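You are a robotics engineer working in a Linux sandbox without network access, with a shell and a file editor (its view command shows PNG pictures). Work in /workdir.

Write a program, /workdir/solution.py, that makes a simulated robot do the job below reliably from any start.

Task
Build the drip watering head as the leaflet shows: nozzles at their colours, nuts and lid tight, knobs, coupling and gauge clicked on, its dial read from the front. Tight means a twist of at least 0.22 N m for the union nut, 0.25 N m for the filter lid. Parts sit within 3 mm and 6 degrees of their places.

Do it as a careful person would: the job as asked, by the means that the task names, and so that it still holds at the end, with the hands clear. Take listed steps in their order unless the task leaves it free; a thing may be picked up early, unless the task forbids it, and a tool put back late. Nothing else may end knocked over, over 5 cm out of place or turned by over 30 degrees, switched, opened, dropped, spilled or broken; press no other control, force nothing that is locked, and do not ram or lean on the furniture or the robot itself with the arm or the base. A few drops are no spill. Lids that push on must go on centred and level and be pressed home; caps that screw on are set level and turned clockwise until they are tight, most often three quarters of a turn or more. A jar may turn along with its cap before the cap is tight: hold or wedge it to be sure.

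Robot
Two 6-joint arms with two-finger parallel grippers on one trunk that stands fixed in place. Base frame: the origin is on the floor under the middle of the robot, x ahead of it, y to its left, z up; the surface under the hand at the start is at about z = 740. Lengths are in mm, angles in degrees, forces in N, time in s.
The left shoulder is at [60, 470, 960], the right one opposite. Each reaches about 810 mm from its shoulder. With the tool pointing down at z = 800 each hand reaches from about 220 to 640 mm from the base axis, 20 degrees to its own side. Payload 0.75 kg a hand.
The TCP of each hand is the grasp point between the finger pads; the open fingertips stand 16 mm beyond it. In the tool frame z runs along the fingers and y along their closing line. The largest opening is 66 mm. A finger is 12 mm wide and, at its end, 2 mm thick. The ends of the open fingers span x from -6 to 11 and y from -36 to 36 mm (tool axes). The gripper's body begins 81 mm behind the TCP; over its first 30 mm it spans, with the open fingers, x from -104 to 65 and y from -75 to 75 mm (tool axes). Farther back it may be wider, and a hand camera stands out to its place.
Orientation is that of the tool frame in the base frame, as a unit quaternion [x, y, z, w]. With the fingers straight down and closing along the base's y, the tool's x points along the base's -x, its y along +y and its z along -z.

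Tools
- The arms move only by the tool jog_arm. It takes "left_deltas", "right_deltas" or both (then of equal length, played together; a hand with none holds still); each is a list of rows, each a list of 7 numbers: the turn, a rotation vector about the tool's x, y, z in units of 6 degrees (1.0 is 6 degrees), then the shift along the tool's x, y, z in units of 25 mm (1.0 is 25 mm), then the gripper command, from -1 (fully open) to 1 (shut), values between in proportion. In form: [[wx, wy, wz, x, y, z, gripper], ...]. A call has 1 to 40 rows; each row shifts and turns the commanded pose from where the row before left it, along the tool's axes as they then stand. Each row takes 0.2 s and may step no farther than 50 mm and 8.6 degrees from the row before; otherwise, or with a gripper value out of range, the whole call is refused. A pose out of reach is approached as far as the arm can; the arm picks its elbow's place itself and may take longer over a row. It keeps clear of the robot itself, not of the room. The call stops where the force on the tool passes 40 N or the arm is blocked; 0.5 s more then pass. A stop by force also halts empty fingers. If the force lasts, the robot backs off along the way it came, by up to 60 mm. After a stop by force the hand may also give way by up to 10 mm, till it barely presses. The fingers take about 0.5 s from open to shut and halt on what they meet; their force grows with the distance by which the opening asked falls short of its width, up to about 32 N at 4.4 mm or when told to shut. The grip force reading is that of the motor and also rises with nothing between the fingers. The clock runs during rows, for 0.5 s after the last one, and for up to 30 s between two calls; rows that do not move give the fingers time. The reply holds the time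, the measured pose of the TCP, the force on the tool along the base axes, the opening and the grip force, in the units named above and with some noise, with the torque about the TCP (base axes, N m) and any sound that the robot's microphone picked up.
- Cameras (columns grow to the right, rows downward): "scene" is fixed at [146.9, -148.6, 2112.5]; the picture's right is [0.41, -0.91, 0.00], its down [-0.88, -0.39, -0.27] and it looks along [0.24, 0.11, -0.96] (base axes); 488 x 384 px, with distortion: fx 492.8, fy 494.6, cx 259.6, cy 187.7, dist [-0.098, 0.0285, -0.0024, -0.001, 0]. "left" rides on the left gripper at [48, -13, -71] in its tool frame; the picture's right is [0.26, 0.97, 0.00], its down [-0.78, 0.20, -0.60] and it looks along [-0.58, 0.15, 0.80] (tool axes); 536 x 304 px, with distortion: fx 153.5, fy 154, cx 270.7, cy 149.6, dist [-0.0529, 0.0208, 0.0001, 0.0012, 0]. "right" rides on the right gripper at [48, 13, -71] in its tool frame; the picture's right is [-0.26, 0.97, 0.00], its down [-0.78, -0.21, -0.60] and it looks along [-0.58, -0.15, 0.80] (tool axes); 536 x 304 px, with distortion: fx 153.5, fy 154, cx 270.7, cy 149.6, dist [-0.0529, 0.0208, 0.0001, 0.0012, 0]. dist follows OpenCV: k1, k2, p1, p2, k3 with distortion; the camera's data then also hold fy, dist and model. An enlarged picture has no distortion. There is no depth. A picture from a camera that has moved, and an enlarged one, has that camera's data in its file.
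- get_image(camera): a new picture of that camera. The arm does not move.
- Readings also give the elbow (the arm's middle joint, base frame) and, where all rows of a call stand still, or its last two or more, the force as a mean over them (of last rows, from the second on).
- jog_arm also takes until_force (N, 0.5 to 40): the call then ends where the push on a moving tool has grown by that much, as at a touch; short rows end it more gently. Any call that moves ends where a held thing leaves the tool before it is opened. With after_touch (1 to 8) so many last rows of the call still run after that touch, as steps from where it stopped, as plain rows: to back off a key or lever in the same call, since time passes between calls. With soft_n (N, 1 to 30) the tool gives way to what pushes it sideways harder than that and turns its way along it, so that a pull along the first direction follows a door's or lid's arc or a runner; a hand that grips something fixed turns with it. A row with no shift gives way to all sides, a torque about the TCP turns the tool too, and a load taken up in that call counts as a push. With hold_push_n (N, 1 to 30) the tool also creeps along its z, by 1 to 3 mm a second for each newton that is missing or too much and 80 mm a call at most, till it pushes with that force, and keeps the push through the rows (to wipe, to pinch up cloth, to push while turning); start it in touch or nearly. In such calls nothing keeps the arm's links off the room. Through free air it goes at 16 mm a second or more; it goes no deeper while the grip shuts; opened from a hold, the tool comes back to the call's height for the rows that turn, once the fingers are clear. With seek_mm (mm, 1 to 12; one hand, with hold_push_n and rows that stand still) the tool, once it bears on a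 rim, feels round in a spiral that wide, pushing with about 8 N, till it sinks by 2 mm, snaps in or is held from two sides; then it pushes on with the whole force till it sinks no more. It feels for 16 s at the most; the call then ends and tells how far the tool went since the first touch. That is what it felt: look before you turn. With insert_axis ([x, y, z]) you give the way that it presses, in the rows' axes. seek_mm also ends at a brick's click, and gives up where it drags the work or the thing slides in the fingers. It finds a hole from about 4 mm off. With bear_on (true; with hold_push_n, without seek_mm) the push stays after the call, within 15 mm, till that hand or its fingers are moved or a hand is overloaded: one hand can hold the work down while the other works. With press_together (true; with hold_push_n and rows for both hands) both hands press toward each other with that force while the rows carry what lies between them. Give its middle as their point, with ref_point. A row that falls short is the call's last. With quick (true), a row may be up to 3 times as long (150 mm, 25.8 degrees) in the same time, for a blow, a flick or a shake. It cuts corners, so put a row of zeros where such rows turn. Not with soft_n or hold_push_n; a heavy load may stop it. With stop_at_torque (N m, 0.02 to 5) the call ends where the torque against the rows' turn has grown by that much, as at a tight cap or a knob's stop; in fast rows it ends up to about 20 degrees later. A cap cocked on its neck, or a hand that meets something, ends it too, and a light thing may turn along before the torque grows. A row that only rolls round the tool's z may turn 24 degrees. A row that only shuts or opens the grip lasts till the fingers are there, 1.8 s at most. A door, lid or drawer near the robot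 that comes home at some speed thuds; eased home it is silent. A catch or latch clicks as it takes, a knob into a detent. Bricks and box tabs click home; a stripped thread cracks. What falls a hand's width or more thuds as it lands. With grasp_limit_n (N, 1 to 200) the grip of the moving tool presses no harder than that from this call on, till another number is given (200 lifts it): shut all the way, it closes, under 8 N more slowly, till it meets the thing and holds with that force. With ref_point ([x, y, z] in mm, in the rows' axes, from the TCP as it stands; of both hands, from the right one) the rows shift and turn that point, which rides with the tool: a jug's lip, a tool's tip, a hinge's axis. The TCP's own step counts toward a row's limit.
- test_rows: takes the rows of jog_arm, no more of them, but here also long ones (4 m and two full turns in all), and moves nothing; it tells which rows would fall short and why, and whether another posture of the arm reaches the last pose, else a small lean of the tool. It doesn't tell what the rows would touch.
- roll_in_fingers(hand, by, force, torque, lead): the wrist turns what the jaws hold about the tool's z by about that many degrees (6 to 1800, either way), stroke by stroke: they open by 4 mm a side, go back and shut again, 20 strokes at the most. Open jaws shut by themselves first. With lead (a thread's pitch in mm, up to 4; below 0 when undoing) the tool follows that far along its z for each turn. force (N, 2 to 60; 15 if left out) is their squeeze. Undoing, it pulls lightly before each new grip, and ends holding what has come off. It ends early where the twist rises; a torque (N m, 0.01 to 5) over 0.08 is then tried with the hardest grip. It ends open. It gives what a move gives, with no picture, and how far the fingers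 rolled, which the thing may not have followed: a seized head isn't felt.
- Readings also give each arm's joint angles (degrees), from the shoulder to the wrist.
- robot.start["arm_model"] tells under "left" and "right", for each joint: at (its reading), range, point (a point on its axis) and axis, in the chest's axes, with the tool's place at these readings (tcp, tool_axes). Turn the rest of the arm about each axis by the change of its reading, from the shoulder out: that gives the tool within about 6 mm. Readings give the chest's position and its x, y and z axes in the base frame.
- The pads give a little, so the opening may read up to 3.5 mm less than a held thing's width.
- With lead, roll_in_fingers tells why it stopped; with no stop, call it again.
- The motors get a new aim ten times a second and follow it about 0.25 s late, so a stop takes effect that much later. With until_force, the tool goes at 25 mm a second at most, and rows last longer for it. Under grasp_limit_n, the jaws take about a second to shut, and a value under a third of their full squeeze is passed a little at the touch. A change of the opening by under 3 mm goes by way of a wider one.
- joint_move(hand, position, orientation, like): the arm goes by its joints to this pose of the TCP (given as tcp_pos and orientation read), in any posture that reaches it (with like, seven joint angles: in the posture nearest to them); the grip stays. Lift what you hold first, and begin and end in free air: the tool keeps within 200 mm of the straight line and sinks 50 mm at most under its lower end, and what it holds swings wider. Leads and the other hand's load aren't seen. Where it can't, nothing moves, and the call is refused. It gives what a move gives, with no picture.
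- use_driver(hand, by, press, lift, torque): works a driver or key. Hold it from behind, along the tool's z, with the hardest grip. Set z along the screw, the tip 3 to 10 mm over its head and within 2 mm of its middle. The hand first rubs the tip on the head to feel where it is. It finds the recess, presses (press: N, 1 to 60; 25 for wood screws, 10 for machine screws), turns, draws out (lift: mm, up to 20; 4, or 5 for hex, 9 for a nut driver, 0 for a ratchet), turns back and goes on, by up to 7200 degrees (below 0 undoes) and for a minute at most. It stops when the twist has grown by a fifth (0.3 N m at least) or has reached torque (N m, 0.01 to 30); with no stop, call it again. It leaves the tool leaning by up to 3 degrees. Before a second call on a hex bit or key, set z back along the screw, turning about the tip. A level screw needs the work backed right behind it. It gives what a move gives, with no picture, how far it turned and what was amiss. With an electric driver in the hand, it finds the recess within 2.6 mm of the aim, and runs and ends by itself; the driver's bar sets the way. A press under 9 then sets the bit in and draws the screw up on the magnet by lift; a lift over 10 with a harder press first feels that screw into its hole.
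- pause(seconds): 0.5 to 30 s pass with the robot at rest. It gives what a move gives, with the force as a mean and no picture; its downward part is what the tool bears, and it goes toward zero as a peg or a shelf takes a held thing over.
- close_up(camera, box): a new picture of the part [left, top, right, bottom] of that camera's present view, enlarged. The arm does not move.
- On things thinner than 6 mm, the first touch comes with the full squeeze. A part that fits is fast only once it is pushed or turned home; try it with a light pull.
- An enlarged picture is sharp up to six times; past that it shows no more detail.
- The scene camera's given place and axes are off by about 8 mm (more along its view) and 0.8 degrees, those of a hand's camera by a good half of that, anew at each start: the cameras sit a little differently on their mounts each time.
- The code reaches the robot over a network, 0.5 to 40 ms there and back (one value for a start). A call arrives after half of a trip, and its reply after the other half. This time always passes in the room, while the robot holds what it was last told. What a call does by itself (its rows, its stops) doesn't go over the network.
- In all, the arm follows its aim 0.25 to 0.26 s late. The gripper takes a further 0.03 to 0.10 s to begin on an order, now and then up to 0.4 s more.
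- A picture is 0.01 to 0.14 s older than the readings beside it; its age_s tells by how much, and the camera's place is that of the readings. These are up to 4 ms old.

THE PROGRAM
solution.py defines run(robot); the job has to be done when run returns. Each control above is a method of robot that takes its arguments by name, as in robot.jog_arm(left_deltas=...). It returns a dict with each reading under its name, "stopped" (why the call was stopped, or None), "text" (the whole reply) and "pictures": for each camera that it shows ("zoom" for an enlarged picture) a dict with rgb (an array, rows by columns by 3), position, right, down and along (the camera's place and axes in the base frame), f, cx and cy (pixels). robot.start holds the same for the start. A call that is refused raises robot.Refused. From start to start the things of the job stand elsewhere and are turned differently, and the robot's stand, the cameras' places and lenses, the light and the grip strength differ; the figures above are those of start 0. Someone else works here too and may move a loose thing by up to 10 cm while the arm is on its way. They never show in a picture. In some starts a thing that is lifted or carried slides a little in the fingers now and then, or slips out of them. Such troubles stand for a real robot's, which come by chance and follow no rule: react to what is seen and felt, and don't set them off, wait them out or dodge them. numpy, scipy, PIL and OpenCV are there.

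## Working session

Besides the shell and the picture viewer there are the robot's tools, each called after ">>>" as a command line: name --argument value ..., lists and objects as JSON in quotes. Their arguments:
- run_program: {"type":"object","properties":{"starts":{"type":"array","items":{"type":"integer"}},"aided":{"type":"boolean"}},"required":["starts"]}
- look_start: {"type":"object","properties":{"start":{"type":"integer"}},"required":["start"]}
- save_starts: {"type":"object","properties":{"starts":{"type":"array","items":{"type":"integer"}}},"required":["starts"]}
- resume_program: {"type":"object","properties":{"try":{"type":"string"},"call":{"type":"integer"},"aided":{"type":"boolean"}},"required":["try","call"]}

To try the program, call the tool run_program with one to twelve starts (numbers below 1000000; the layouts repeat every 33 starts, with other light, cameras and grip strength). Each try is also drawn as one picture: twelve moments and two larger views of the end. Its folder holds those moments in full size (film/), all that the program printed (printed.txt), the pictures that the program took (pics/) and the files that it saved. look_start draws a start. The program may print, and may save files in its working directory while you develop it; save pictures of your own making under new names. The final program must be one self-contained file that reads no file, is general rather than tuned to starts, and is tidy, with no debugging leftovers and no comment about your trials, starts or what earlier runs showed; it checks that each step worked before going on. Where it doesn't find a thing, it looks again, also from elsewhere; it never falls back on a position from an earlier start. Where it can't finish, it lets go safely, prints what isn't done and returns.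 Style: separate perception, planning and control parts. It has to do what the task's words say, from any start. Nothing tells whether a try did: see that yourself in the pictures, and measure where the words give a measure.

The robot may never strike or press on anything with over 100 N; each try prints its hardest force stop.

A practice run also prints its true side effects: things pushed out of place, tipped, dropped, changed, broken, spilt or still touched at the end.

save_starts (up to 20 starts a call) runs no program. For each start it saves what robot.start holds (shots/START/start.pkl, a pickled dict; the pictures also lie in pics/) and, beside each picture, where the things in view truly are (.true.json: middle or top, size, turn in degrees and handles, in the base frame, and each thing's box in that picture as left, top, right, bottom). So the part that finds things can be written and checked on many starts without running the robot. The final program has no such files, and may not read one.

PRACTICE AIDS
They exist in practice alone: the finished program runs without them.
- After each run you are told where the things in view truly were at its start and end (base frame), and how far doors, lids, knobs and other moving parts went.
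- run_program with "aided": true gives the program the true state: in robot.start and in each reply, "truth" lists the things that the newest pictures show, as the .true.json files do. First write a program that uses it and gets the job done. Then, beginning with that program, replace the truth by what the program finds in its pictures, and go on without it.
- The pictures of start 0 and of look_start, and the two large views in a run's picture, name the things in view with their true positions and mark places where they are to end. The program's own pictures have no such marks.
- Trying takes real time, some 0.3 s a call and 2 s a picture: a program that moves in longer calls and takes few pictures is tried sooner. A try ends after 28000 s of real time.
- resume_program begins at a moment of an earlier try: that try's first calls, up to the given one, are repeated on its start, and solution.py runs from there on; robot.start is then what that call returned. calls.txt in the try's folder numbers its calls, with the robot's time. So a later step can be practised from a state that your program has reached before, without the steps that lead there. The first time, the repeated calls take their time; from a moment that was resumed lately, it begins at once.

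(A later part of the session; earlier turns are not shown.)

```bash
cd /workdir; cat src/80_skills.py
```

```text
# ======================================================================================
# Control: what the hands do
# ======================================================================================

class Hands:
    """Takes parts, puts them on and fastens them."""

    FINE = (0.3, 0.3, 1.5, 1, 1, 2)
    FEWEST_DEGREES = 700        # a thread that jams sooner is cocked, and is turned back
    PECKS = [(0, 0), (0, 0), (0.9, 0), (-0.9, 0), (0, 0.9), (0, -0.9), (1.2, 1.2), (-1.2, -1.2), (1.2, -1.2), (-1.2, 1.2)]

    def __init__(self, body, bench, lookout, planner):
        self.body, self.bench, self.lookout, self.planner = body, bench, lookout, planner

    def travel(self, arm, goal):
        self.body.travel({arm: goal}, Room(self.bench))

    # --- Taking and putting down ------------------------------------------------------

    def approach(self, part, transfer):
        """Brings the open hand over a part; tells whether the part is as the transfer expects it."""
        arm, before, dial = self.body.arms[transfer.hand], part.pose, part.dial
        tool = part.pose @ transfer.twist @ inverse(transfer.hold)
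        arm.grip = 1 - (66 if part.kind is GASKET else transfer.gap) / 33
        self.travel(arm, shifted(tool, UP * (part.hull[:, 2].max() + 40 - carry(tool, FINGERTIP)[2])))
        if not self.lookout.see_part(arm, part, 24):
            self.bench.loose.remove(part)
            self.bench.last_seen[part.kind] = part.centre
            self.lookout.take_parts(arm.look(around(part.centre, 110, 0, 0)))
            self.lookout.search(part.centre, 2)
            return False
        change, tool = twist_between(before, part.pose), part.pose @ transfer.twist @ inverse(transfer.hold)
        same = length(change[:3]) < 8 and length(change[3:]) < 6 and abs(wrap(part.dial - dial)) < 5
        return same and reach_cost(arm.chain, tool) < np.inf and arm.chain.span(tool) < arm.chain.REACH - 9

    def push_gasket(self, arm, part, grasp, side):
        """Pushes the gasket against the boss of its holder, which leaves room for a finger on one side."""
        def centred():
            return shifted(grasp(), -side * (GASKET_WALL + 0.8) * part.pose[:3, 1] - 0.8 * UP)

        arm.move(shifted(centred(), 10 * UP), pace=15)
        self.lookout.see_part(arm, part, 4)
        arm.settle(shifted(centred(), 7 * UP), slack=(0.6, 0.6, 2, 1, 1, 2), tries=4)
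        arm.sink(centred())
        out = side * part.pose[:3, 1]
        arm.creep(shifted(centred(), 9.5 * out))
        arm.move(shifted(centred(), 5 * out), shifted(centred(), 5 * out + 10 * UP), pace=6)
        part.pose = shifted(part.pose, 2 * out)

    def pick(self, part, transfer):
        arm, kind = self.body.arms[transfer.hand], part.kind
        part.pose, part.dial = part.pose @ transfer.twist, part.dial - heading(transfer.twist[:, 0])

        def grasp():
            return part.pose @ inverse(transfer.hold)

        side = np.sign(inverse(transfer.hold)[1, 3])
        if kind is GASKET and angle_between(part.pose[:3, 2], UP) < 6 and part.pose[2, 3] > BOARD + 0.5:
            self.push_gasket(arm, part, grasp, side)
        arm.grip = 1 - transfer.gap / 33
        clear = max(part.hull[:, 2].max() - carry(grasp(), FINGERTIP)[2], 0)
        arm.move(shifted(grasp(), UP * (clear + 8)), pace=15)
        if not self.lookout.see_part(arm, part, 10 if kind is GASKET else 6):
            raise Trouble(f"the {kind.name} is not seen any more")
        arm.settle(shifted(grasp(), UP * (clear + 5)), slack=self.FINE if kind in RINGS else (0.7, 0.7, 2, 1, 1, 2), tries=5)
        arm.sink(grasp())
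        hold = inverse(arm.tool) @ part.pose
        arm.open_to(0, grasp_limit_n=kind.squeeze)
        self.body.call("pause", seconds=0.5)
        if not kind.grip_width - 4.5 < arm.gap < kind.grip_width + 2.5 or arm.gap < 2:
            raise Trouble(f"the fingers closed to {arm.gap:.0f} mm on the {kind.name}")
        hold[1, 3] = np.sign(hold[1, 3]) * GASKET_WALL if kind is GASKET else 0
        self.bench.loose.remove(part)
        arm.load, arm.load_gap = Part(kind, hold, dial=part.dial), arm.gap
        arm.move(shifted(arm.tool, 22 * UP), pace=6)
        self.lookout.see_held(arm, sure=False)

    def let_go(self, arm, push=0.0):
        """Opens the fingers a little and lifts them clear of the part."""
        part, arm.load = arm.held, None
        self.body.play({arm: arm.ease(push)})
        arm.open_to(min(66, arm.load_gap + (6.5 if part.kind is GASKET else 9)))
        clear = part.hull[:, 2].max() - carry(arm.tool, FINGERTIP)[2]
        arm.move(shifted(arm.tool, UP * (clear + 22)), pace=10)

    def put_down(self, arm, target):
        """Sets the part that is in the hand on the table."""
        def tool():
            return target @ inverse(arm.load.pose)

        self.travel(arm, shifted(tool(), 25 * UP))
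        self.lookout.see_held(arm)
        arm.move(shifted(tool(), 8 * UP), pace=10)
        arm.settle(shifted(tool(), 7 * UP), arm.load.pose[:3, 3], slack=(3, 3, 2, 0.8, 0.8, 3), tries=3)
        for depth in (-4, -2, 0, 2, 4, 6, 8):
            arm.creep(shifted(tool(), -depth * UP))
            if arm.held.pose[2, 3] > target[2, 3] - depth + 2:
                break
        self.bench.loose.append(arm.held)
        self.let_go(arm)

    # --- Putting on -------------------------------------------------------------------

    def lower(self, arm, seat, base):
        """Takes the held part down an upright line through `base`; tells whether it got to its rest."""
        def height():
            return arm.held.pose[2, 3] - base[2, 3]

        def tool(z):
            return shifted(base, UP * z) @ inverse(arm.load.pose)

        if seat.kind in RINGS:
            tips = carry(inverse(arm.load.pose), finger_skin(arm.gap))[:, 2].min()
            rest = max(seat.rest, seat.rim + 0.7 - tips)
            arm.sink(tool(rest + 0.7), arm.load.pose[:3, 3])
            arm.settle(tool(rest), arm.load.pose[:3, 3], slack=(0.25, 0.25, 1, 1.5, 1.5, 3), tries=6)
            return height() < rest + 3
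        push, stalls, clicks, self.body.latched = 0, 0, seat.fastening == "click", False
        with contextlib.suppress(Stopped):
            for _ in range(40):
                was = height()
                step = 1 if push else stalls + (2.5 if clicks else np.clip((was - seat.rest) / 2, 2.5, 9))
                arm.creep(tool(max(was - step, seat.rest - 3)), push, arm.load.pose[:3, 3])
                gained, depth = was - height(), seat.rim - height()
                if depth < -1:      # still in the air, where a push would take the hand aside
                    stalls = stalls + 1 if gained < 0.8 else 0
                else:
                    push, stalls = push + (3 if gained < 0.8 else -min(push, 3) if gained > 2.5 else 0), 0
                if clicks and push and length((arm.held.pose - base)[:2, 3]) > 4.3:
                    return False
                hardest = 3 if not clicks else 6 if depth < 1 else 12 if depth < 3 else 24
                if self.body.latched or push > hardest or stalls > 3 or arm.force > 33 or height() < seat.rest - 4:
                    break
        return self.body.latched or height() < (seat.rim - 5 if clicks else min((seat.rim + seat.rest) / 2, seat.rest + 4))

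    def insert(self, arm, seat, target):
        """Puts the part that is in the hand on its seat."""
        plate = self.bench.plate.pose
        yaw = heading((inverse(plate) @ target)[:, 0])

        def place(z, offset=(0, 0)):
            return plate @ pose((*offset, 0)) @ seat.at(z, -arm.load.dial if seat.kind is GAUGE else yaw)

        def tool(z, offset=(0, 0)):
            return place(z, offset) @ inverse(arm.load.pose)

        def look(radius, fresh=False):
            self.lookout.see_held(arm)
            return self.lookout.see_plate(arm, arm.look(around(self.bench.place(seat, min(seat.rim, 80)), radius, 25, 5)), fresh)

        self.travel(arm, tool(seat.rim + 25))
        plate = look(65, fresh=True)
        for offset in self.PECKS[:2 if seat.kind in RINGS else None]:
            arm.move(tool(seat.rim + 5), pace=10)
            plate = look(42)
            arm.settle(tool(seat.rim + 3.5, offset), arm.load.pose[:3, 3], slack=self.FINE, tries=7)
            if self.lower(arm, seat, place(0, offset)):
                seat.height = seat.rest if seat.fastening == "screw" else seat.home
                self.let_go(arm, push=3 * (seat.fastening == "click"))
                seat.fast = seat.fastening == "click" and self.body.latched
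                return
            self.body.play({arm: arm.ease()})
        raise Trouble(f"the {seat.kind.name} does not go on")

    def press(self, seat):
        """Presses a part from above till it clicks, or a ring gently till it lies flat; gives the arm that did it."""
        hand, tool = self.planner.pressing(seat)
        arm, (gap, top) = self.body.arms[hand], PRESSED[seat.kind]
        arm.grip, clear = 1 - 52 / 33, 18 + seat.kind.height - top
        self.travel(arm, shifted(self.bench.plate.pose @ tool, (clear + 27) * UP))
        tool = self.lookout.see_plate(arm, arm.look(around(self.bench.place(seat, 55), 65, 25, 5)), fresh=True) @ tool
        arm.grip = 1 - gap / 33
        arm.move(shifted(tool, (clear + 5) * UP), pace=10)
        arm.settle(shifted(tool, (clear + 2) * UP), slack=(0.4, 0.4, 2, 2, 2, 3), tries=5)
        arm.sink(shifted(tool, 4 * UP))
        self.body.latched = False
        with contextlib.suppress(Stopped):
            for push in range(0, 4 if seat.kind in RINGS else 34, 3):
                arm.creep(shifted(tool, -UP), push)
                if self.body.latched or arm.force > 35:
                    break
        self.body.play({arm: arm.ease()})
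        arm.move(shifted(arm.tool, (clear + 22) * UP), pace=10)
        arm.open_to(52)
        seat.fast = self.body.latched
        return arm

    # --- Screwing ---------------------------------------------------------------------

    def screw(self, seat):
        """Turns a nut or a lid clockwise, stroke by stroke, till it is tight; gives the arm that did it."""
        arm, gap = self.body.arms[self.planner.screwing(self.bench.place(seat))], min(66, seat.kind.grip_width + 12)
        tips, plate = seat.home + (9 if seat.kind is LID else -1.5), self.bench.plate.pose

        def tool(z):
            place = carry(plate, (seat.x, seat.y, z + FINGERTIP[2]))
            return pose(place, tool_turn(heading(place - arm.chain.shoulder) + 150))

        def turn(stroke):
            arm.open_to(0, grasp_limit_n=200)
            if abs(arm.gap - seat.kind.grip_width) > 3.5:
                raise Trouble(f"the fingers closed to {arm.gap:.0f} mm on the {seat.kind.name}")
            begin = arm.rolled
            try:
                outcome = stroke()
            finally:
                seat.turned += arm.rolled - begin
            self.body.play({arm: arm.ease()})
            arm.open_to(gap)
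            return outcome

        arm.grip = 1 - gap / 33
        self.travel(arm, tool(seat.rest + 50))
        plate = self.lookout.see_plate(arm, arm.look(around(self.bench.place(seat, 55), 65, 25, 5)), fresh=True)
        arm.move(tool(seat.rest + seat.kind.height + 5), pace=15)
        plate = self.lookout.see_plate(arm, arm.look(around(self.bench.place(seat, 55), 50, 25, 5)))
        arm.settle(tool(seat.rest + seat.kind.height + 3), (0, 0, 16), slack=(0.5, 0.5, 2, 0.7, 0.7, 3), tries=5)
        arm.sink(tool(tips))
        for _ in range(6):
            arm.settle(tool(tips), (0, 0, 16), slack=(0.4, 0.4, 1.5, 0.7, 0.7, 5), tries=4)
            tight = turn(lambda: self.stroke(arm))
            if tight:
                break
            arm.roll(-150 - arm.rolled, 22)
        seat.fast = tight and seat.turned > self.FEWEST_DEGREES
        if seat.fast:
            seat.height = seat.home
        elif tight:
            for _ in range(int(seat.turned / 300) + 2):
                arm.roll(150 - arm.rolled, 22)
                turn(lambda: arm.roll(-300, 10))
            seat.turned = 0.0
        arm.move(shifted(arm.tool, UP * (seat.height + seat.kind.height + 22 - tips)), pace=10)
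        return arm

    @staticmethod
    def stroke(arm):
        """One stroke of the wrist; tells whether it ended in a firm twist, which shows in how far the wrist lags."""
        slack = arm.roll_lag
        while arm.rolled < 145:
            if arm.roll(150 - arm.rolled, 10, stop_at_torque=0.18) and arm.roll_lag - slack < 1.3:
                return False
            lags = [0, 0]
            while len(lags) < 11 and lags[-1] < 3.3 and (len(lags) < 5 or lags[-1] > 1.3) and arm.rolled < 168:
                arm.roll(2, 2)
                lags.append(arm.roll_lag)
            if max(lags[-3:]) > 1.75:
                return True
        return False

    # --- Shifting the plate -----------------------------------------------------------

    def drag(self, shift):
        """Both hands take a post of the plate each and slide it over the table."""
        grips = {self.body.arms[hand]: grip for hand, grip in self.planner.pulling_grips(shift).items()}
        tools, planned = {}, self.bench.plate.pose
        for arm, (_, gap) in grips.items():
            arm.grip = 1 - gap / 33
        self.body.travel({arm: shifted(tool, 70 * UP) for arm, (tool, _) in grips.items()}, Room(self.bench))
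        for arm, (tool, _) in grips.items():
            view = arm.look(around(carry(tool, FINGERTIP), 70, 10, 30))
            tools[arm] = self.lookout.see_plate(arm, view, fresh=not tools) @ inverse(planned) @ tool
            if length((tools[arm] - tool)[:3, 3]) > 20:
                raise Trouble("the plate has moved")
        self.body.move({arm: arm.straight([shifted(tool, 42 * UP)]) for arm, tool in tools.items()}, pace=15)
        for arm, tool in tools.items():
            arm.settle(shifted(tool, 40 * UP), slack=(0.8, 0.8, 3, 2, 2, 3), tries=3)
            arm.sink(tool)
            arm.grip = 1.0
        self.body.play({arm: arm.still(5) for arm in tools}, grasp_limit_n=200)
        try:
            self.pull(list(tools), shift)
        finally:
            for arm in tools:
                arm.lead = np.zeros(6)
            self.body.play({arm: arm.ease() for arm in tools})
            for arm, (_, gap) in grips.items():
                arm.grip = 1 - gap / 33
            self.body.play({arm: arm.still(3) for arm in tools})
            self.body.move({arm: [drawn_in(arm.chain, shifted(arm.tool, z * UP)) for z in (15, 35, 75)] for arm in tools}, pace=12)

    def pull(self, arms, shift):
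        """The arms learn from step to step by how much they must lead; a slight lift eases the plate."""
        starts, plate = {arm: arm.tool for arm in arms}, self.bench.plate
        count = int(length(shift) / 18) + 1
        for arm in arms:
            arm.lead += arm.give_for(3 * UP, FINGERTIP)
        for share in np.r_[np.arange(1, count + 1) / count, 1]:
            if min(arm.gap for arm in arms) < 20:
                break
            self.body.move({arm: [arm.posture(shifted(starts[arm], share * shift))] for arm in arms}, pace=8, rest=False)
            x, y, _ = np.mean([(arm.tool - starts[arm])[:3, 3] for arm in arms], axis=0)
            self.bench.plate = Mark(plate.x + x, plate.y + y, TABLE, plate.yaw)
```

```bash
cd /workdir; cat dev/trace.py dev/dbg.py dev/ex22.py dev/m1.py dev/m2.py dev/sh.py dev/vv.py dev/sub.py
```

```text
# ---------------- tracing for development runs
import functools, traceback, sys
LOG=open('log.txt','w'); VIEWS=[]; ST=dict(t=0,calls=0,job=None,t0=time.time())
def say(*a): print('%6.1f'%ST['t'],*a,file=LOG,flush=True)
def keep(v,tag,*things,**k):
    im=np.ascontiguousarray(v.rgb[:,:,::-1])
    for shape,at,others in things: draw(v,shape,at,others,im,sc=1)
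    VIEWS.append(dict(pack(v,tag=tag,things=[t[1:] for t in things],**k),png=cv2.imencode('.jpg',v.rgb,[1,97])[1])); cv2.imwrite('v%03d.jpg'%len(VIEWS),label(im,'%d %s'%(len(VIEWS),tag))); return 'v%d'%len(VIEWS)
def wrapm(cls,name,before=None,after=None):
    static=isinstance(cls.__dict__[name],staticmethod); f=getattr(cls,name)
    def g(*a,**k):
        if before: before(*a,**k)
        r=f(*a,**k)
        if after: after(r,*a,**k)
        return r
    setattr(cls,name,staticmethod(g) if static else g)
def wrapf(name,after):
    f=globals()[name]
    def g(*a,**k):
        r=f(*a,**k); after(r,*a,**k); return r
    globals()[name]=g
def _called(r,s,name,**k):
    ST['t']=r['time_s']; ST['calls']+=1; ST['last']=r; h=[l for l in r['text'].split('\n') if l.startswith('heard')]
    if h or r['stopped']: say('   !',name,r['stopped'] or '',h)
wrapm(Body,'call',after=_called)
wrapm(Arm,'picture',before=lambda *a:ST.update(calls=ST['calls']+1))
def tilt(X): return angle_between(X[:3,2],UP)
wrapf('fit_resting',lambda f,v,p,reach,o:say('  part',p.kind.name,'%.2f'%f.score,'at',f.pose[:3,3].round(1),'tilt %.0f'%tilt(f.pose),'d',(f.pose-p.pose)[:3,3].round(1),keep(v,'%s %.2f'%(p.kind.name,f.score),(p.kind.shape,f.pose,o),kind=p.kind.name,start=p.pose)))
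wrapf('fit_held',lambda f,v,l,sure:say('  held %.2f'%f.score,f.points,'change',twist_between(l.pose,inverse(v.tool)@f.pose).round(1),'gap',v.gap,keep(v,'held %.2f'%f.score,(l.kind.shape,f.pose,NO_SOLIDS),kind=l.kind.name,start=l.pose)))
wrapf('read_dial',lambda r,v,at:say('  dial %.0f q %.2f'%r))
wrapf('find_mount',lambda r,*a:say('mount %.2f'%r[1],r[0][:3,3]))
wrapf('find_plate',lambda f,v,o:say('find_plate %.2f'%f.score,f.points,f.pose[:3,3].round(),keep(v,'find %.2f'%f.score,(PLATE,f.pose,o))))
wrapf('find_parts',lambda r,v,k,i:say('find_parts',['%s %.2f %s%s'%(p.kind.name.split()[-1],p.score,p.centre.round().astype(int),'' if p.upright else 'L') for p in r],keep(v,'parts',*[(p.kind.shape,p.pose,NO_SOLIDS) for p in r])))
wrapf('fit_plate',lambda f,v,g,reach,o:ST.update(pf=(f,v,g,o)))
wrapm(Clutter,'candidates',after=lambda r,s:say('  fallen?',s.kind.name,[x[:3,3].round().astype(int).tolist() for x in r],keep(s.view,'fallen?',*[(s.kind.shape,x,s.solids) for x in r[:2]])))
wrapm(Clutter,'confirm',after=lambda r,s,c,o:say('  FALLEN %.2f'%r.score,r.points,carry(r.pose,s.kind.middle).round(),'tilt %.0f'%tilt(r.pose),keep(o.view,'fallen %.2f'%r.score,(s.kind.shape,r.pose,s.solids),kind=s.kind.name)))
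wrapm(Lookout,'take_plate',before=lambda s,arm,v,f,fresh:say('  plate %.2f'%f.score,f.points,'d',twist_between(s.bench.plate.pose,f.pose).round(1),'fresh'*bool(fresh),keep(v,'plate %.2f'%f.score,(PLATE,f.pose,s.obstacles(arm)))))
def desc(t): return '%s pitch %d cost %.1f to %s'%(t.hand,round(np.degrees(np.arctan2(inverse(t.hold)[0,2],-inverse(t.hold)[2,2]))),t.cost,t.target[:3,3].round())
wrapm(Hands,'approach',before=lambda s,p,t:say(' approach',p.kind.name,p.centre.round(),desc(t)))
wrapm(Hands,'put_down',before=lambda s,*a:say(' put_down'))
wrapm(Hands,'insert',before=lambda s,arm,seat,t:say(' insert',seat.x))
wrapm(Hands,'screw',before=lambda s,seat:say(' screw'),after=lambda r,s,seat:say(' turned %.0f'%seat.turned,seat.fast))
wrapm(Hands,'press',before=lambda s,seat:(say(' PRESS',seat.high_side),ST.update(press=(s.bench,seat),steps=[])),after=lambda r,s,seat:(say(' pressed',seat.fast,' '.join(ST['steps'])),ST.update(press=None)))
wrapm(Hands,'drag',before=lambda s,sh:say(' drag',sh,s.bench.plate),after=lambda r,s,sh:say(' dragged',s.bench.plate))
wrapm(Body,'move',after=lambda r,s,p,*a,**k:len(p)==2 and k.get('rest') is False and say('   pull',[(x.tool[:3,3].round(),x.gap,ST['last'][x.hand+'_wrist_force']) for x in p]))
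def _low(s,arm,seat,base): ST.update(base=base,steps=[])
def _lowered(r,s,arm,seat,base): say('  lower',r,' '.join(ST['steps']),*(['end',(inverse(base)@arm.held.pose)[:3,3].round(1),'tilt %.1f'%tilt(arm.held.pose)] if seat.kind in RINGS else [])); ST['base']=None
wrapm(Hands,'lower',_low,_lowered)
def _creep(r,s,goal,push=0,point=None):
    if ST.get('press'): b,seat=ST['press']; d=carry(inverse(b.plate.pose)@s.tool,FINGERTIP)-(seat.x,seat.y,0); ST['steps'].append('%.1f(%.1f,%.1f)F%d/%d'%(d[2],d[0],d[1],push,s.force))
    if ST.get('base') is not None and s.load: d=(inverse(ST['base'])@s.held.pose)[:3,3]; ST['steps'].append('%.1f(%.1f,%.1f)%s'%(d[2],d[0],d[1],'F%d/%d'%(push,s.force) if push else ''))
wrapm(Arm,'creep',after=_creep)
wrapm(Arm,'sink',after=lambda r,s,goal,point=FINGERTIP:say('  sunk',twist_between(goal@pose(point),s.tool@pose(point)).round(1)))
wrapm(Arm,'settle',after=lambda r,*a,**k:length(r[:2])>.7 and say('  settle',r.round(1)))
wrapm(Arm,'roll',after=lambda r,s,by,step,**k:by>0 and say('   roll %.0f → %.0f lag %.2f gap %.1f'%(by,s.rolled,s.roll_lag,s.gap)))
wrapm(Arm,'open_to',after=lambda r,s,gap,**k:gap==0 and say('  closed',s.gap,r[s.hand+'_grasp_force']))
def _seated(r,v,seat,P,f):
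    at=P@seat.at(seat.height); o=np.vstack([PLATE.solids(P)])
    say('  SEATED',*map(bool,r),'%.2f'%f.score,f.points,twist_between(at,f.pose)[:5].round(1),np.round([share_of(v,'red',carry(P@seat.at(seat.rim),circle(q,0,24))) for q in (6.5,12.3)],2) if seat.kind is SEAL else '',keep(v,'seated %.2f'%f.score,(seat.kind.shape,f.pose,o),kind=seat.kind.name,plate=P,seat=(seat.x,seat.y),start=at))
wrapf('judge_seat',_seated)
def truth(job,names=None):
    r=job.body.robot.get_image(camera='scene'); ST['calls']+=1
    return [(t['name'],t['centre'],t['yaw'],t['tilt']) for t in r.get('truth',[]) if names is None or t['name'] in names]
def _fill(job,seat):
    say('=====',seat.kind.name,seat.x,'call',ST['calls'],'real %.0f'%(time.time()-ST['t0']))
    robot=job.body.robot; job.body.robot=None
    try: open('state%d.pkl'%ST['calls'],'wb').write(freeze(job))
    finally: job.body.robot=robot
import io
NAMED={id(v):('kind',i) for i,v in enumerate(KINDS)}; 
def freeze(job):
    class P(pickle.Pickler):
        def persistent_id(s,o): return NAMED.get(id(o)) or (('class',o.__name__) if isinstance(o,type) and globals().get(o.__name__) is o and o.__module__==Job.__module__ else None)
    f=io.BytesIO(); P(f,2).dump(job); return f.getvalue()
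def thaw(path):
    class U(pickle.Unpickler):
        def persistent_load(s,k): return KINDS[k[1]] if k[0]=='kind' else globals()[k[1]]
    return U(open(path,'rb')).load()
wrapm(Job,'fill',before=_fill)
wrapm(Job,'get_ready',after=lambda r,j:say('READY',j.bench.plate,j.lookout.label_colours(),len(j.bench.loose),['%s %.2f %s'%(p.kind.name.split()[-1],p.score,p.centre.round().astype(int)) for p in j.bench.loose],j.bench.boards))
def _rec(job):
    say('RECOVER','call',ST['calls'],' '.join(ST['steps']) if ST.get('base') is not None else ''); ST['base']=ST['press']=None
    for arm in job.body.arms.values():
        if arm.tool[2,3]<900: say('  ',arm.hand,arm.tool[:3,3].round(),arm.gap,keep(arm.look(around(carry(arm.tool,FINGERTIP),60,30,10)),'trouble'))
wrapm(Job,'recover',before=_rec)
_print=print
def print(*a,**k):
    if 'file' not in k:
        say('PRINT',*a)
        if len(a)>1 and isinstance(a[1],Exception) and not isinstance(a[1],Trouble): say('BUG',traceback.format_exc())
        if a and a[0]=='Trouble:' and 'plate' in str(a[1]) and 'pf' in ST: f,v,g,o=ST['pf']; say(keep(v,'lastplate %.2f'%f.score,(PLATE,f.pose,o),start=g))
    _print(*a,**k)
_run=run; RESUME=None
def run(robot):
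    try:
        if RESUME:
            job=thaw(RESUME); job.body.robot=robot; job.build(); job.attempt(3,job.finish)
        else: _run(robot)
    except BaseException: say(traceback.format_exc()); raise
    finally: say('END calls',ST['calls'],'real %.0f'%(time.time()-ST['t0'])); pickle.dump(VIEWS,open('views.pkl','wb'))


# ---------------- development helpers
import pickle, time, os
np.set_printoptions(precision=2, suppress=True, linewidth=200)
def draw(view, shape, at, others=NO_SOLIDS, im=None, col=(0,255,0), sc=1.5):
    if im is None: im=cv2.resize(np.ascontiguousarray(view.rgb[:,:,::-1]),None,fx=sc,fy=sc,interpolation=cv2.INTER_CUBIC)
    for p in view.outline(shape,at,others,3)[1]: cv2.circle(im,tuple(np.round(((p+.5)*sc-.5)*16).astype(int)),9,col,-1,cv2.LINE_AA,4)
    return im
def sheet(ims,cols,name):
    h=max(i.shape[0] for i in ims);w=max(i.shape[1] for i in ims)
    ims=[cv2.copyMakeBorder(i,0,h-i.shape[0],0,w-i.shape[1],0) for i in ims]
    while len(ims)%cols: ims.append(ims[0]*0)
    cv2.imwrite(name,np.vstack([np.hstack(ims[i:i+cols]) for i in range(0,len(ims),cols)]))
def label(im,text):
    cv2.putText(im,text,(3,14),0,.5,(0,0,0),3); cv2.putText(im,text,(3,14),0,.5,(0,255,255),1); return im
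def pack(v,**k):
    return dict(png=cv2.imencode('.png',v.rgb)[1],f=v.focal,cx=v.centre[0],cy=v.centre[1],camera=v.camera,tool=v.tool,gap=v.gap,**k)
def unpack(d): return View(dict(d,rgb=cv2.imdecode(d['png'],1)),d['camera'],d['tool'],d['gap'])

# ---------------- experiment: let parts fall on the way
_seed=int(os.getcwd().split('start')[-1]); _rng=np.random.default_rng(_seed)
_todo=[[SCREEN,GASKET,LID,COUPLING,GAUGE][_seed%5],[KNOB,SEAL][_seed%2],[NUT,list(NOZZLES.values())[_seed%3]][_seed//2%2]]
_insert=Hands.insert
def _dropping(s,arm,seat,target):
    if seat.kind in _todo:
        _todo.remove(seat.kind); goal=shifted(target,UP*30)@inverse(arm.load.pose); start=arm.tool; P=inverse(s.bench.plate.pose)
        way=s.body.way(arm,goal,Room(s.bench)); ps=[a for a in np.linspace(way[1],way[2],20) if (abs(carry(P,arm.chain.forward(a)[:3,3])[:2])>(175,155)).any()]
        k=_rng.integers(len(ps)) if ps else 0
        s.body.move({arm:way[:2]+ps[k:k+1]},22); say('DROPPING',seat.kind.name,arm.held.centre.round())
        arm.grip=1-min(66,arm.gap+10)/33; load,arm.load=arm.load,None; s.body.play({arm:arm.still(4)}); arm.grip=1.0; s.body.play({arm:arm.still(5)}); arm.load=load
        s.body.call('pause',seconds=2)
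        say('TRUTH',[t for t in truth(s) if t[0]==seat.kind.name])
        raise Trouble('dropped')
    return _insert(s,arm,seat,target)
Hands.insert=_dropping
def _build(self):
    failures=Counter()
    while self.bench.open_seats:
        seat=self.bench.open_seats[0]; failures[seat]+=not self.attempt(1,self.fill,seat)
        if failures[seat]>3: say('SKIP',seat.kind.name); self.bench.seats.remove(seat)
Job.build=_build
import sys,json,glob; sys.path.insert(0,'dev')
from L import *
def pic(f):
    d=json.load(open(f[:-4]+'.json')); d['rgb']=cv2.imread(f)[:,:,::-1].copy(); return d
def zooms(run): return sorted(glob.glob('runs/%s/pics/*zoom*.png'%run))
def nominal(hand):
    st=pickle.load(open('shots/0/start.pkl','rb')); return Calibration(st).mounts[hand]
if __name__=='__main__':
    ims=[]
    for run in sys.argv[1:]:
        for f,hand in zip(zooms(run)[:2],HANDS):
            p=pic(f); m,s=find_mount(p,nominal(hand),65.9); print(run,hand,s,m[:3,3])
            T=pose(turn=tool_turn(0)); v=View(p,T@m); ims.append(label(draw(v,finger_shape(65.9),T),run+hand))
    sheet(ims,2,'dev/t.png')
from m1 import *
def trials(picture, mount, gap, depths):
    shape, tips = finger_shape(gap), pose(turn=tool_turn(0))
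    shape.lines = [(a - FINGERTIP, b - FINGERTIP) for a, b in shape.lines]
    view, out = View(picture, tips @ pose(-FINGERTIP) @ mount), []
    for depth in depths:
        start, _ = slide(view, shape, shifted(tips, depth * unit(view.eye)), 16, 0.8)
        f=fit_edges(view, shape, start, [8, 8, 8, 0.4, 0.4, 0.4], 1.5, prior=tips, worth=40)
        _,px,n=view.outline(shape,f.pose); c=length(view.sample((px+2*n)[None])-view.sample((px-2*n)[None]))[0]
        out.append((f.score,float(np.percentile(c,25)),float(c.mean()),(pose(FINGERTIP)@inverse(f.pose)@view.camera)[:3,3]))
    return out
N={h:nominal(h) for h in HANDS}; rng=np.random.default_rng(0); depthsum=[]
for d in sorted(glob.glob('runs/03[1-4]_start*'))+sorted(glob.glob('runs/028_start*')):
    run=d[5:]
    for f,hand in zip(zooms(run)[:2],HANDS):
        p=pic(f); T=trials(p,N[hand],65.9,(-18,-12,-6,0,6,12,18)); best=max(T,key=lambda t:t[0]*t[2])
        wrong=[t for t in T if length(t[3]-best[3])>1.5]; w=max(wrong,key=lambda t:t[0]*t[2],default=None)
        depthsum.append((best[3]-N[hand][:3,3])@unit(N[hand][:3,3]-FINGERTIP))
        if w and (w[0]>.85 or w[0]*w[2]>.75*best[0]*best[2]) or best[0]<.94 or len(wrong)>4: print(run,hand,'best %.2f %.0f %.0f'%best[:3],best[3].round(),7-len(wrong),'wrong %.2f %.0f %.0f'%w[:3] if w else '',w[3].round() if w else '')
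print(np.std(depthsum),np.sort(depthsum)[[0,1,2,-3,-2,-1]],len(depthsum))
import sys,cv2,glob; sys.path.insert(0,'dev')
from L import *
ims=[]
for a in sys.argv[2:]:
    if ':' in a:
        d,r=a.split(':')
        for part in r.split(','):
            lo,hi=(part.split('-')*2)[:2]; ims+=[cv2.imread('runs/%s/v%03d.jpg'%(d,i)) for i in range(int(lo),int(hi)+1)]
    else: ims.append(cv2.imread(a))
sheet([i for i in ims if i is not None],int(sys.argv[1]),'dev/t.png')
import sys; sys.path.insert(0,'dev')
from L import *
KN={k.name:k for k in KINDS}
_c={}
def views(run):
    if run not in _c: _c[run]=pickle.load(open('runs/%s/views.pkl'%run,'rb'))
    return _c[run]
def getv(run,n):
    d=views(run)[n-1]; return unpack(d),d
def crop(v,pts,size=520,shape=None,at=None,others=NO_SOLIDS):
    p=v.pixels(pts); c=(p.min(0)+p.max(0))/2; h=(p.max(0)-p.min(0)).max()/2*1.15; s=size/2/h
    M=np.array([[s,0,size/2-s*c[0]],[0,s,size/2-s*c[1]]]); im=cv2.warpAffine(np.ascontiguousarray(v.rgb[:,:,::-1]),M,(size,size),flags=cv2.INTER_CUBIC)
    im=(255*(im/255.)**0.7).astype(np.uint8)
    if shape:
        for q in v.outline(shape,at,others,7)[1]: cv2.circle(im,tuple(np.round((M@[*q,1])*16).astype(int)),14,(255,0,255),-1,cv2.LINE_AA,4)
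    return im
if __name__=='__main__':
    ims=[]
    for a in sys.argv[2:]:
        run,ns=a.split(':')
        for n in ns.split(','):
            v,d=getv(run,int(n)); k=KN[d['kind']]; at=d['things'][0][0]
            ims.append(label(crop(v,carry(at,k.hull),520,k.shape,at),n+' '+d['tag']))
    sheet(ims,int(sys.argv[1]),'dev/t.png')
def sub(p,*pairs):
    s=open(p).read()
    for a,b in zip(pairs[::2],pairs[1::2]):
        assert s.count(a)>=1,(p,a); s=s.replace(a,b)
    open(p,'w').write(s)
def cut(p,a,b,new):
    s=open(p).read(); i=s.index(a); j=s.index(b,i) if b else len(s); open(p,'w').write(s[:i]+new+s[j:])
```

```bash
cd /workdir; for s in 225 229; do echo "#### $s"; grep -n '=====\|PRINT\|DROPP\|TRUTH\|FALLEN\|   ! \|search\|take_parts' runs/034_start$s/log.txt | cut -c1-260 | head -70; done
```

```text
#### 225
67: 254.0 ===== filter screen 0 call 137 real 260
103: 381.6   FALLEN 0.44 415 [334.  75. 779.] tilt 24 v75
104: 390.5   FALLEN 0.29 470 [323.  75. 807.] tilt 24 v76
105: 399.0   FALLEN 0.51 378 [335.   8. 777.] tilt 28 v77
106: 407.5   FALLEN 0.24 235 [352.   6. 749.] tilt 24 v78
108: 420.4   FALLEN 0.27 440 [264.  89. 794.] tilt 20 v80
109: 429.2   FALLEN 0.26 483 [283.  81. 780.] tilt 36 v81
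110: 437.5   FALLEN 0.41 402 [327.  77. 790.] tilt 32 v82
111: 445.5   FALLEN 0.32 356 [346.  80. 764.] tilt 35 v83
114: 460.4   FALLEN 0.35 340 [339.  14. 761.] tilt 29 v86
115: 468.0   FALLEN 0.29 481 [344.   5. 786.] tilt 78 v87
117: 479.1   FALLEN 0.00 151 [254.  42. 759.] tilt 20 v89
118: 486.9   FALLEN 0.00 203 [252.  39. 742.] tilt 32 v90
121: 502.7   FALLEN 0.32 356 [347.  74. 751.] tilt 24 v93
122: 510.8   FALLEN 0.30 579 [336.  85. 787.] tilt 66 v94
124: 524.0   FALLEN 0.15 460 [253. 132. 807.] tilt 20 v96
125: 532.7   FALLEN 0.00 156 [263. 119. 757.] tilt 26 v97
127: 550.5   FALLEN 0.26 422 [388.  -8. 775.] tilt 78 v99
128: 558.8   FALLEN 0.27 395 [392. -11. 783.] tilt 39 v100
129: 567.3   FALLEN 0.28 485 [389.  -9. 781.] tilt 87 v101
130: 575.9   FALLEN 0.32 566 [381.   0. 808.] tilt 71 v102
132: 600.4   FALLEN 0.22 623 [361. -14. 807.] tilt 52 v104
133: 608.9   FALLEN 0.35 661 [367. -17. 785.] tilt 60 v105
135: 625.1   FALLEN 0.46 430 [255.  87. 802.] tilt 29 v107
136: 633.9   FALLEN 0.24 406 [284.  95. 770.] tilt 17 v108
137: 642.9   FALLEN 0.25 533 [241.  66. 814.] tilt 39 v109
138: 651.7   FALLEN 0.00 217 [249.  46. 772.] tilt 27 v110
140: 672.3   FALLEN 0.00 171 [257. -31. 759.] tilt 23 v112
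141: 681.2   FALLEN 0.29 365 [242. -34. 796.] tilt 20 v113
143: 696.9   FALLEN 0.00 0 [382. 121. 759.] tilt 7 v115
144: 705.5   FALLEN 0.33 542 [378. 126. 800.] tilt 17 v116
147: 728.2   FALLEN 0.34 487 [ 497. -103.  757.] tilt 88 v119
148: 736.6   FALLEN 0.35 349 [501. -96. 766.] tilt 30 v120
149: 744.8   FALLEN 0.22 555 [448. -51. 821.] tilt 68 v121
150: 753.4   FALLEN 0.41 421 [490. -51. 748.] tilt 68 v122
156: 806.7   FALLEN 0.33 435 [ 420. -106.  758.] tilt 22 v128
157: 815.5   FALLEN 0.24 493 [ 421. -100.  757.] tilt 21 v129
208:1093.7   FALLEN 0.42 328 [347.   8. 753.] tilt 30 v180
209:1102.5   FALLEN 0.28 395 [332.  14. 777.] tilt 26 v181
210:1111.5   FALLEN 0.47 471 [321.  71. 801.] tilt 18 v182
211:1119.9   FALLEN 0.27 445 [347.  77. 770.] tilt 37 v183
214:1137.5   FALLEN 0.42 385 [343.  87. 761.] tilt 31 v186
215:1146.4   FALLEN 0.33 425 [341.  86. 763.] tilt 27 v187
218:1165.6   FALLEN 0.00 168 [254.  43. 767.] tilt 27 v190
219:1174.2   FALLEN 0.00 226 [251.  36. 763.] tilt 61 v191
220:1183.0   FALLEN 0.43 409 [265.  86. 788.] tilt 28 v192
221:1192.1   FALLEN 0.26 501 [285.  86. 787.] tilt 25 v193
223:1205.7   FALLEN 0.49 576 [314.   0. 814.] tilt 28 v195
224:1214.4   FALLEN 0.27 379 [336.  -0. 769.] tilt 57 v196
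225:1226.9   FALLEN 0.23 558 [302.  -7. 802.] tilt 33 v197
226:1235.8   FALLEN 0.30 310 [331. -11. 773.] tilt 26 v198
229:1257.0   FALLEN 0.19 334 [249.  63. 795.] tilt 28 v201
230:1266.0   FALLEN 0.00 85 [260.  33. 737.] tilt 30 v202
231:1274.8   FALLEN 0.15 564 [249. 130. 811.] tilt 13 v203
232:1283.9   FALLEN 0.00 176 [255. 114. 735.] tilt 28 v204
235:1302.2   FALLEN 0.39 727 [360.  -9. 795.] tilt 59 v207
236:1310.8   FALLEN 0.25 499 [360.   3. 796.] tilt 84 v208
238:1323.0   FALLEN 0.30 304 [242. 116. 796.] tilt 21 v210
239:1331.4   FALLEN 0.00 190 [249. 114. 765.] tilt 28 v211
240:1340.1   FALLEN 0.43 390 [269.  88. 777.] tilt 29 v212
241:1348.6   FALLEN 0.23 355 [288.  87. 747.] tilt 80 v213
243:1369.1   FALLEN 0.00 187 [254. -34. 744.] tilt 19 v215
244:1377.7   FALLEN 0.18 400 [241. -34. 810.] tilt 14 v216
245:1387.9   FALLEN 0.42 424 [269.   4. 777.] tilt 30 v217
246:1396.5   FALLEN 0.31 401 [284.  -4. 773.] tilt 32 v218
248:1409.4   FALLEN 0.28 559 [375.  85. 778.] tilt 60 v220
249:1417.7   FALLEN 0.30 377 [391.  87. 783.] tilt 32 v221
252:1438.7   FALLEN 0.34 542 [412. -84. 814.] tilt 16 v224
253:1446.9   FALLEN 0.47 462 [411. -95. 771.] tilt 20 v225
254:1454.8   FALLEN 0.29 473 [498. -94. 776.] tilt 86 v226
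#### 229
62: 244.9 ===== filter screen 0 call 127 real 249
83: 319.0   FALLEN 0.41 365 [332.  65. 784.] tilt 16 v65
84: 328.0   FALLEN 0.28 383 [347.  70. 757.] tilt 46 v66
85: 336.8   FALLEN 0.28 502 [295.  67. 777.] tilt 65 v67
86: 345.6   FALLEN 0.26 478 [280.  60. 771.] tilt 15 v68
88: 358.5   FALLEN 0.00 225 [257.  44. 759.] tilt 27 v70
89: 367.1   FALLEN 0.00 142 [253.  45. 767.] tilt 14 v71
90: 375.8   FALLEN 0.43 260 [296. 129. 774.] tilt 29 v72
91: 384.4   FALLEN 0.24 519 [292. 114. 809.] tilt 41 v73
93: 397.1   FALLEN 0.39 424 [342.  63. 772.] tilt 22 v75
94: 405.5   FALLEN 0.34 484 [345.  63. 775.] tilt 15 v76
96: 418.5   FALLEN 0.37 377 [344.   5. 753.] tilt 25 v78
97: 427.0   FALLEN 0.25 268 [345.   6. 750.] tilt 10 v79
100: 443.6   FALLEN 0.34 364 [285.  97. 756.] tilt 23 v82
101: 451.4   FALLEN 0.33 523 [276. 100. 793.] tilt 22 v83
103: 462.3   FALLEN 0.36 447 [265.  88. 792.] tilt 32 v85
104: 470.2   FALLEN 0.27 393 [282.  84. 754.] tilt 25 v86
106: 486.9   FALLEN 0.17 375 [390. -18. 787.] tilt 28 v88
107: 494.4   FALLEN 0.14 302 [381. -14. 789.] tilt 25 v89
109: 516.1   FALLEN 0.17 498 [369. -10. 777.] tilt 82 v91
110: 524.2   FALLEN 0.00 187 [372.  -2. 761.] tilt 30 v92
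112: 540.4   FALLEN 0.47 455 [264.  13. 782.] tilt 32 v94
113: 548.9   FALLEN 0.26 475 [273.   9. 759.] tilt 20 v95
114: 563.4   FALLEN 0.00 185 [245. -27. 756.] tilt 24 v96
115: 571.9   FALLEN 0.07 342 [258. -26. 796.] tilt 24 v97
117: 587.3   FALLEN 0.32 596 [381.  79. 783.] tilt 56 v99
118: 596.3   FALLEN 0.31 568 [365.  92. 815.] tilt 23 v100
119: 604.9   FALLEN 0.27 542 [379. 106. 822.] tilt 35 v101
120: 613.5   FALLEN 0.21 591 [386. 113. 816.] tilt 85 v102
122: 626.1   FALLEN 0.44 433 [254.  10. 799.] tilt 29 v104
123: 634.6   FALLEN 0.29 498 [264.  10. 775.] tilt 34 v105
124: 643.4   FALLEN 0.42 419 [241.  39. 797.] tilt 19 v106
125: 651.9   FALLEN 0.00 183 [252.  39. 752.] tilt 31 v107
185: 925.9 ===== filter gasket 0 call 396 real 973
207: 980.6 ===== filter lid 0 call 445 real 1043
235:1093.9    ! jog_arm stopped in row 21 (left hand): the torque grew by the amount asked; the commanded pose is now the measured one []
242:1099.6 ===== hose coupling -78 call 512 real 1215
255:1156.9    ! jog_arm  ['heard: snap']
258:1159.4 ===== pressure gauge 78 call 559 real 1309
271:1180.2 DROPPING pressure gauge [ 557. -138.  834.]
272:1186.0 TRUTH []
273:1186.0 PRINT Trouble: dropped
277:1199.9 ===== pressure gauge 78 call 586 real 1354
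323:1372.2    ! jog_arm  ['heard: snap']
328:1376.2 ===== valve knob -78.0 call 677 real 1595
332:1387.0 PRINT Trouble: the valve knob is not seen any more
336:1398.1 ===== valve knob -78.0 call 690 real 1616
351:1441.9    ! jog_arm  ['heard: snap']
355:1446.0 ===== valve knob 0.0 call 730 real 1671
368:1487.0    ! jog_arm  ['heard: snap']
372:1491.0 ===== valve knob 78.0 call 767 real 1718
384:1529.6    ! jog_arm  ['heard: snap']
388:1534.6 ===== rubber seal -78.0 call 800 real 1775
397:1557.8 DROPPING rubber seal [403. 213. 818.]
398:1565.2 TRUTH [('rubber seal', [440.0, 400.0, 757.0], -90.0, 0), ('rubber seal', [440.0, 330.0, 757.0], -90.0, 0), ('rubber seal', [404.0, 212.0, 750.0], -100.0, 0)]
399:1565.2 PRINT Trouble: dropped
403:1574.6 ===== rubber seal -78.0 call 828 real 1813
405:1582.2   FALLEN 0.65 114 [403. 212. 753.] tilt 4 v275
422:1622.4 ===== rubber seal 0.0 call 868 real 1868
442:1667.0 ===== rubber seal 78.0 call 908 real 1918
461:1709.3 ===== red nozzle -78.0 call 943 real 1968
480:1753.3 ===== blue nozzle 0.0 call 980 real 2028
500:1797.8 ===== yellow nozzle 78.0 call 1019 real 2093
515:1837.8 ===== union nut -78.0 call 1049 real 2149
522:1858.1 DROPPING union nut [542. 214. 875.]
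523:1859.7    ! jog_arm  ['heard: thud']
524:1863.9 TRUTH [('union nut', [589.0, 411.0, 756.0], 148.0, 0), ('union nut', [575.0, 330.0, 756.0], -90.0, 0), ('union nut', [544.0, 213.0, 756.0], -142.0, 0)]
525:1863.9 PRINT Trouble: dropped
531:1874.8 ===== union nut -78.0 call 1076 real 2193
533:1882.8   FALLEN 0.93 169 [542. 214. 759.] tilt 1 v345
```

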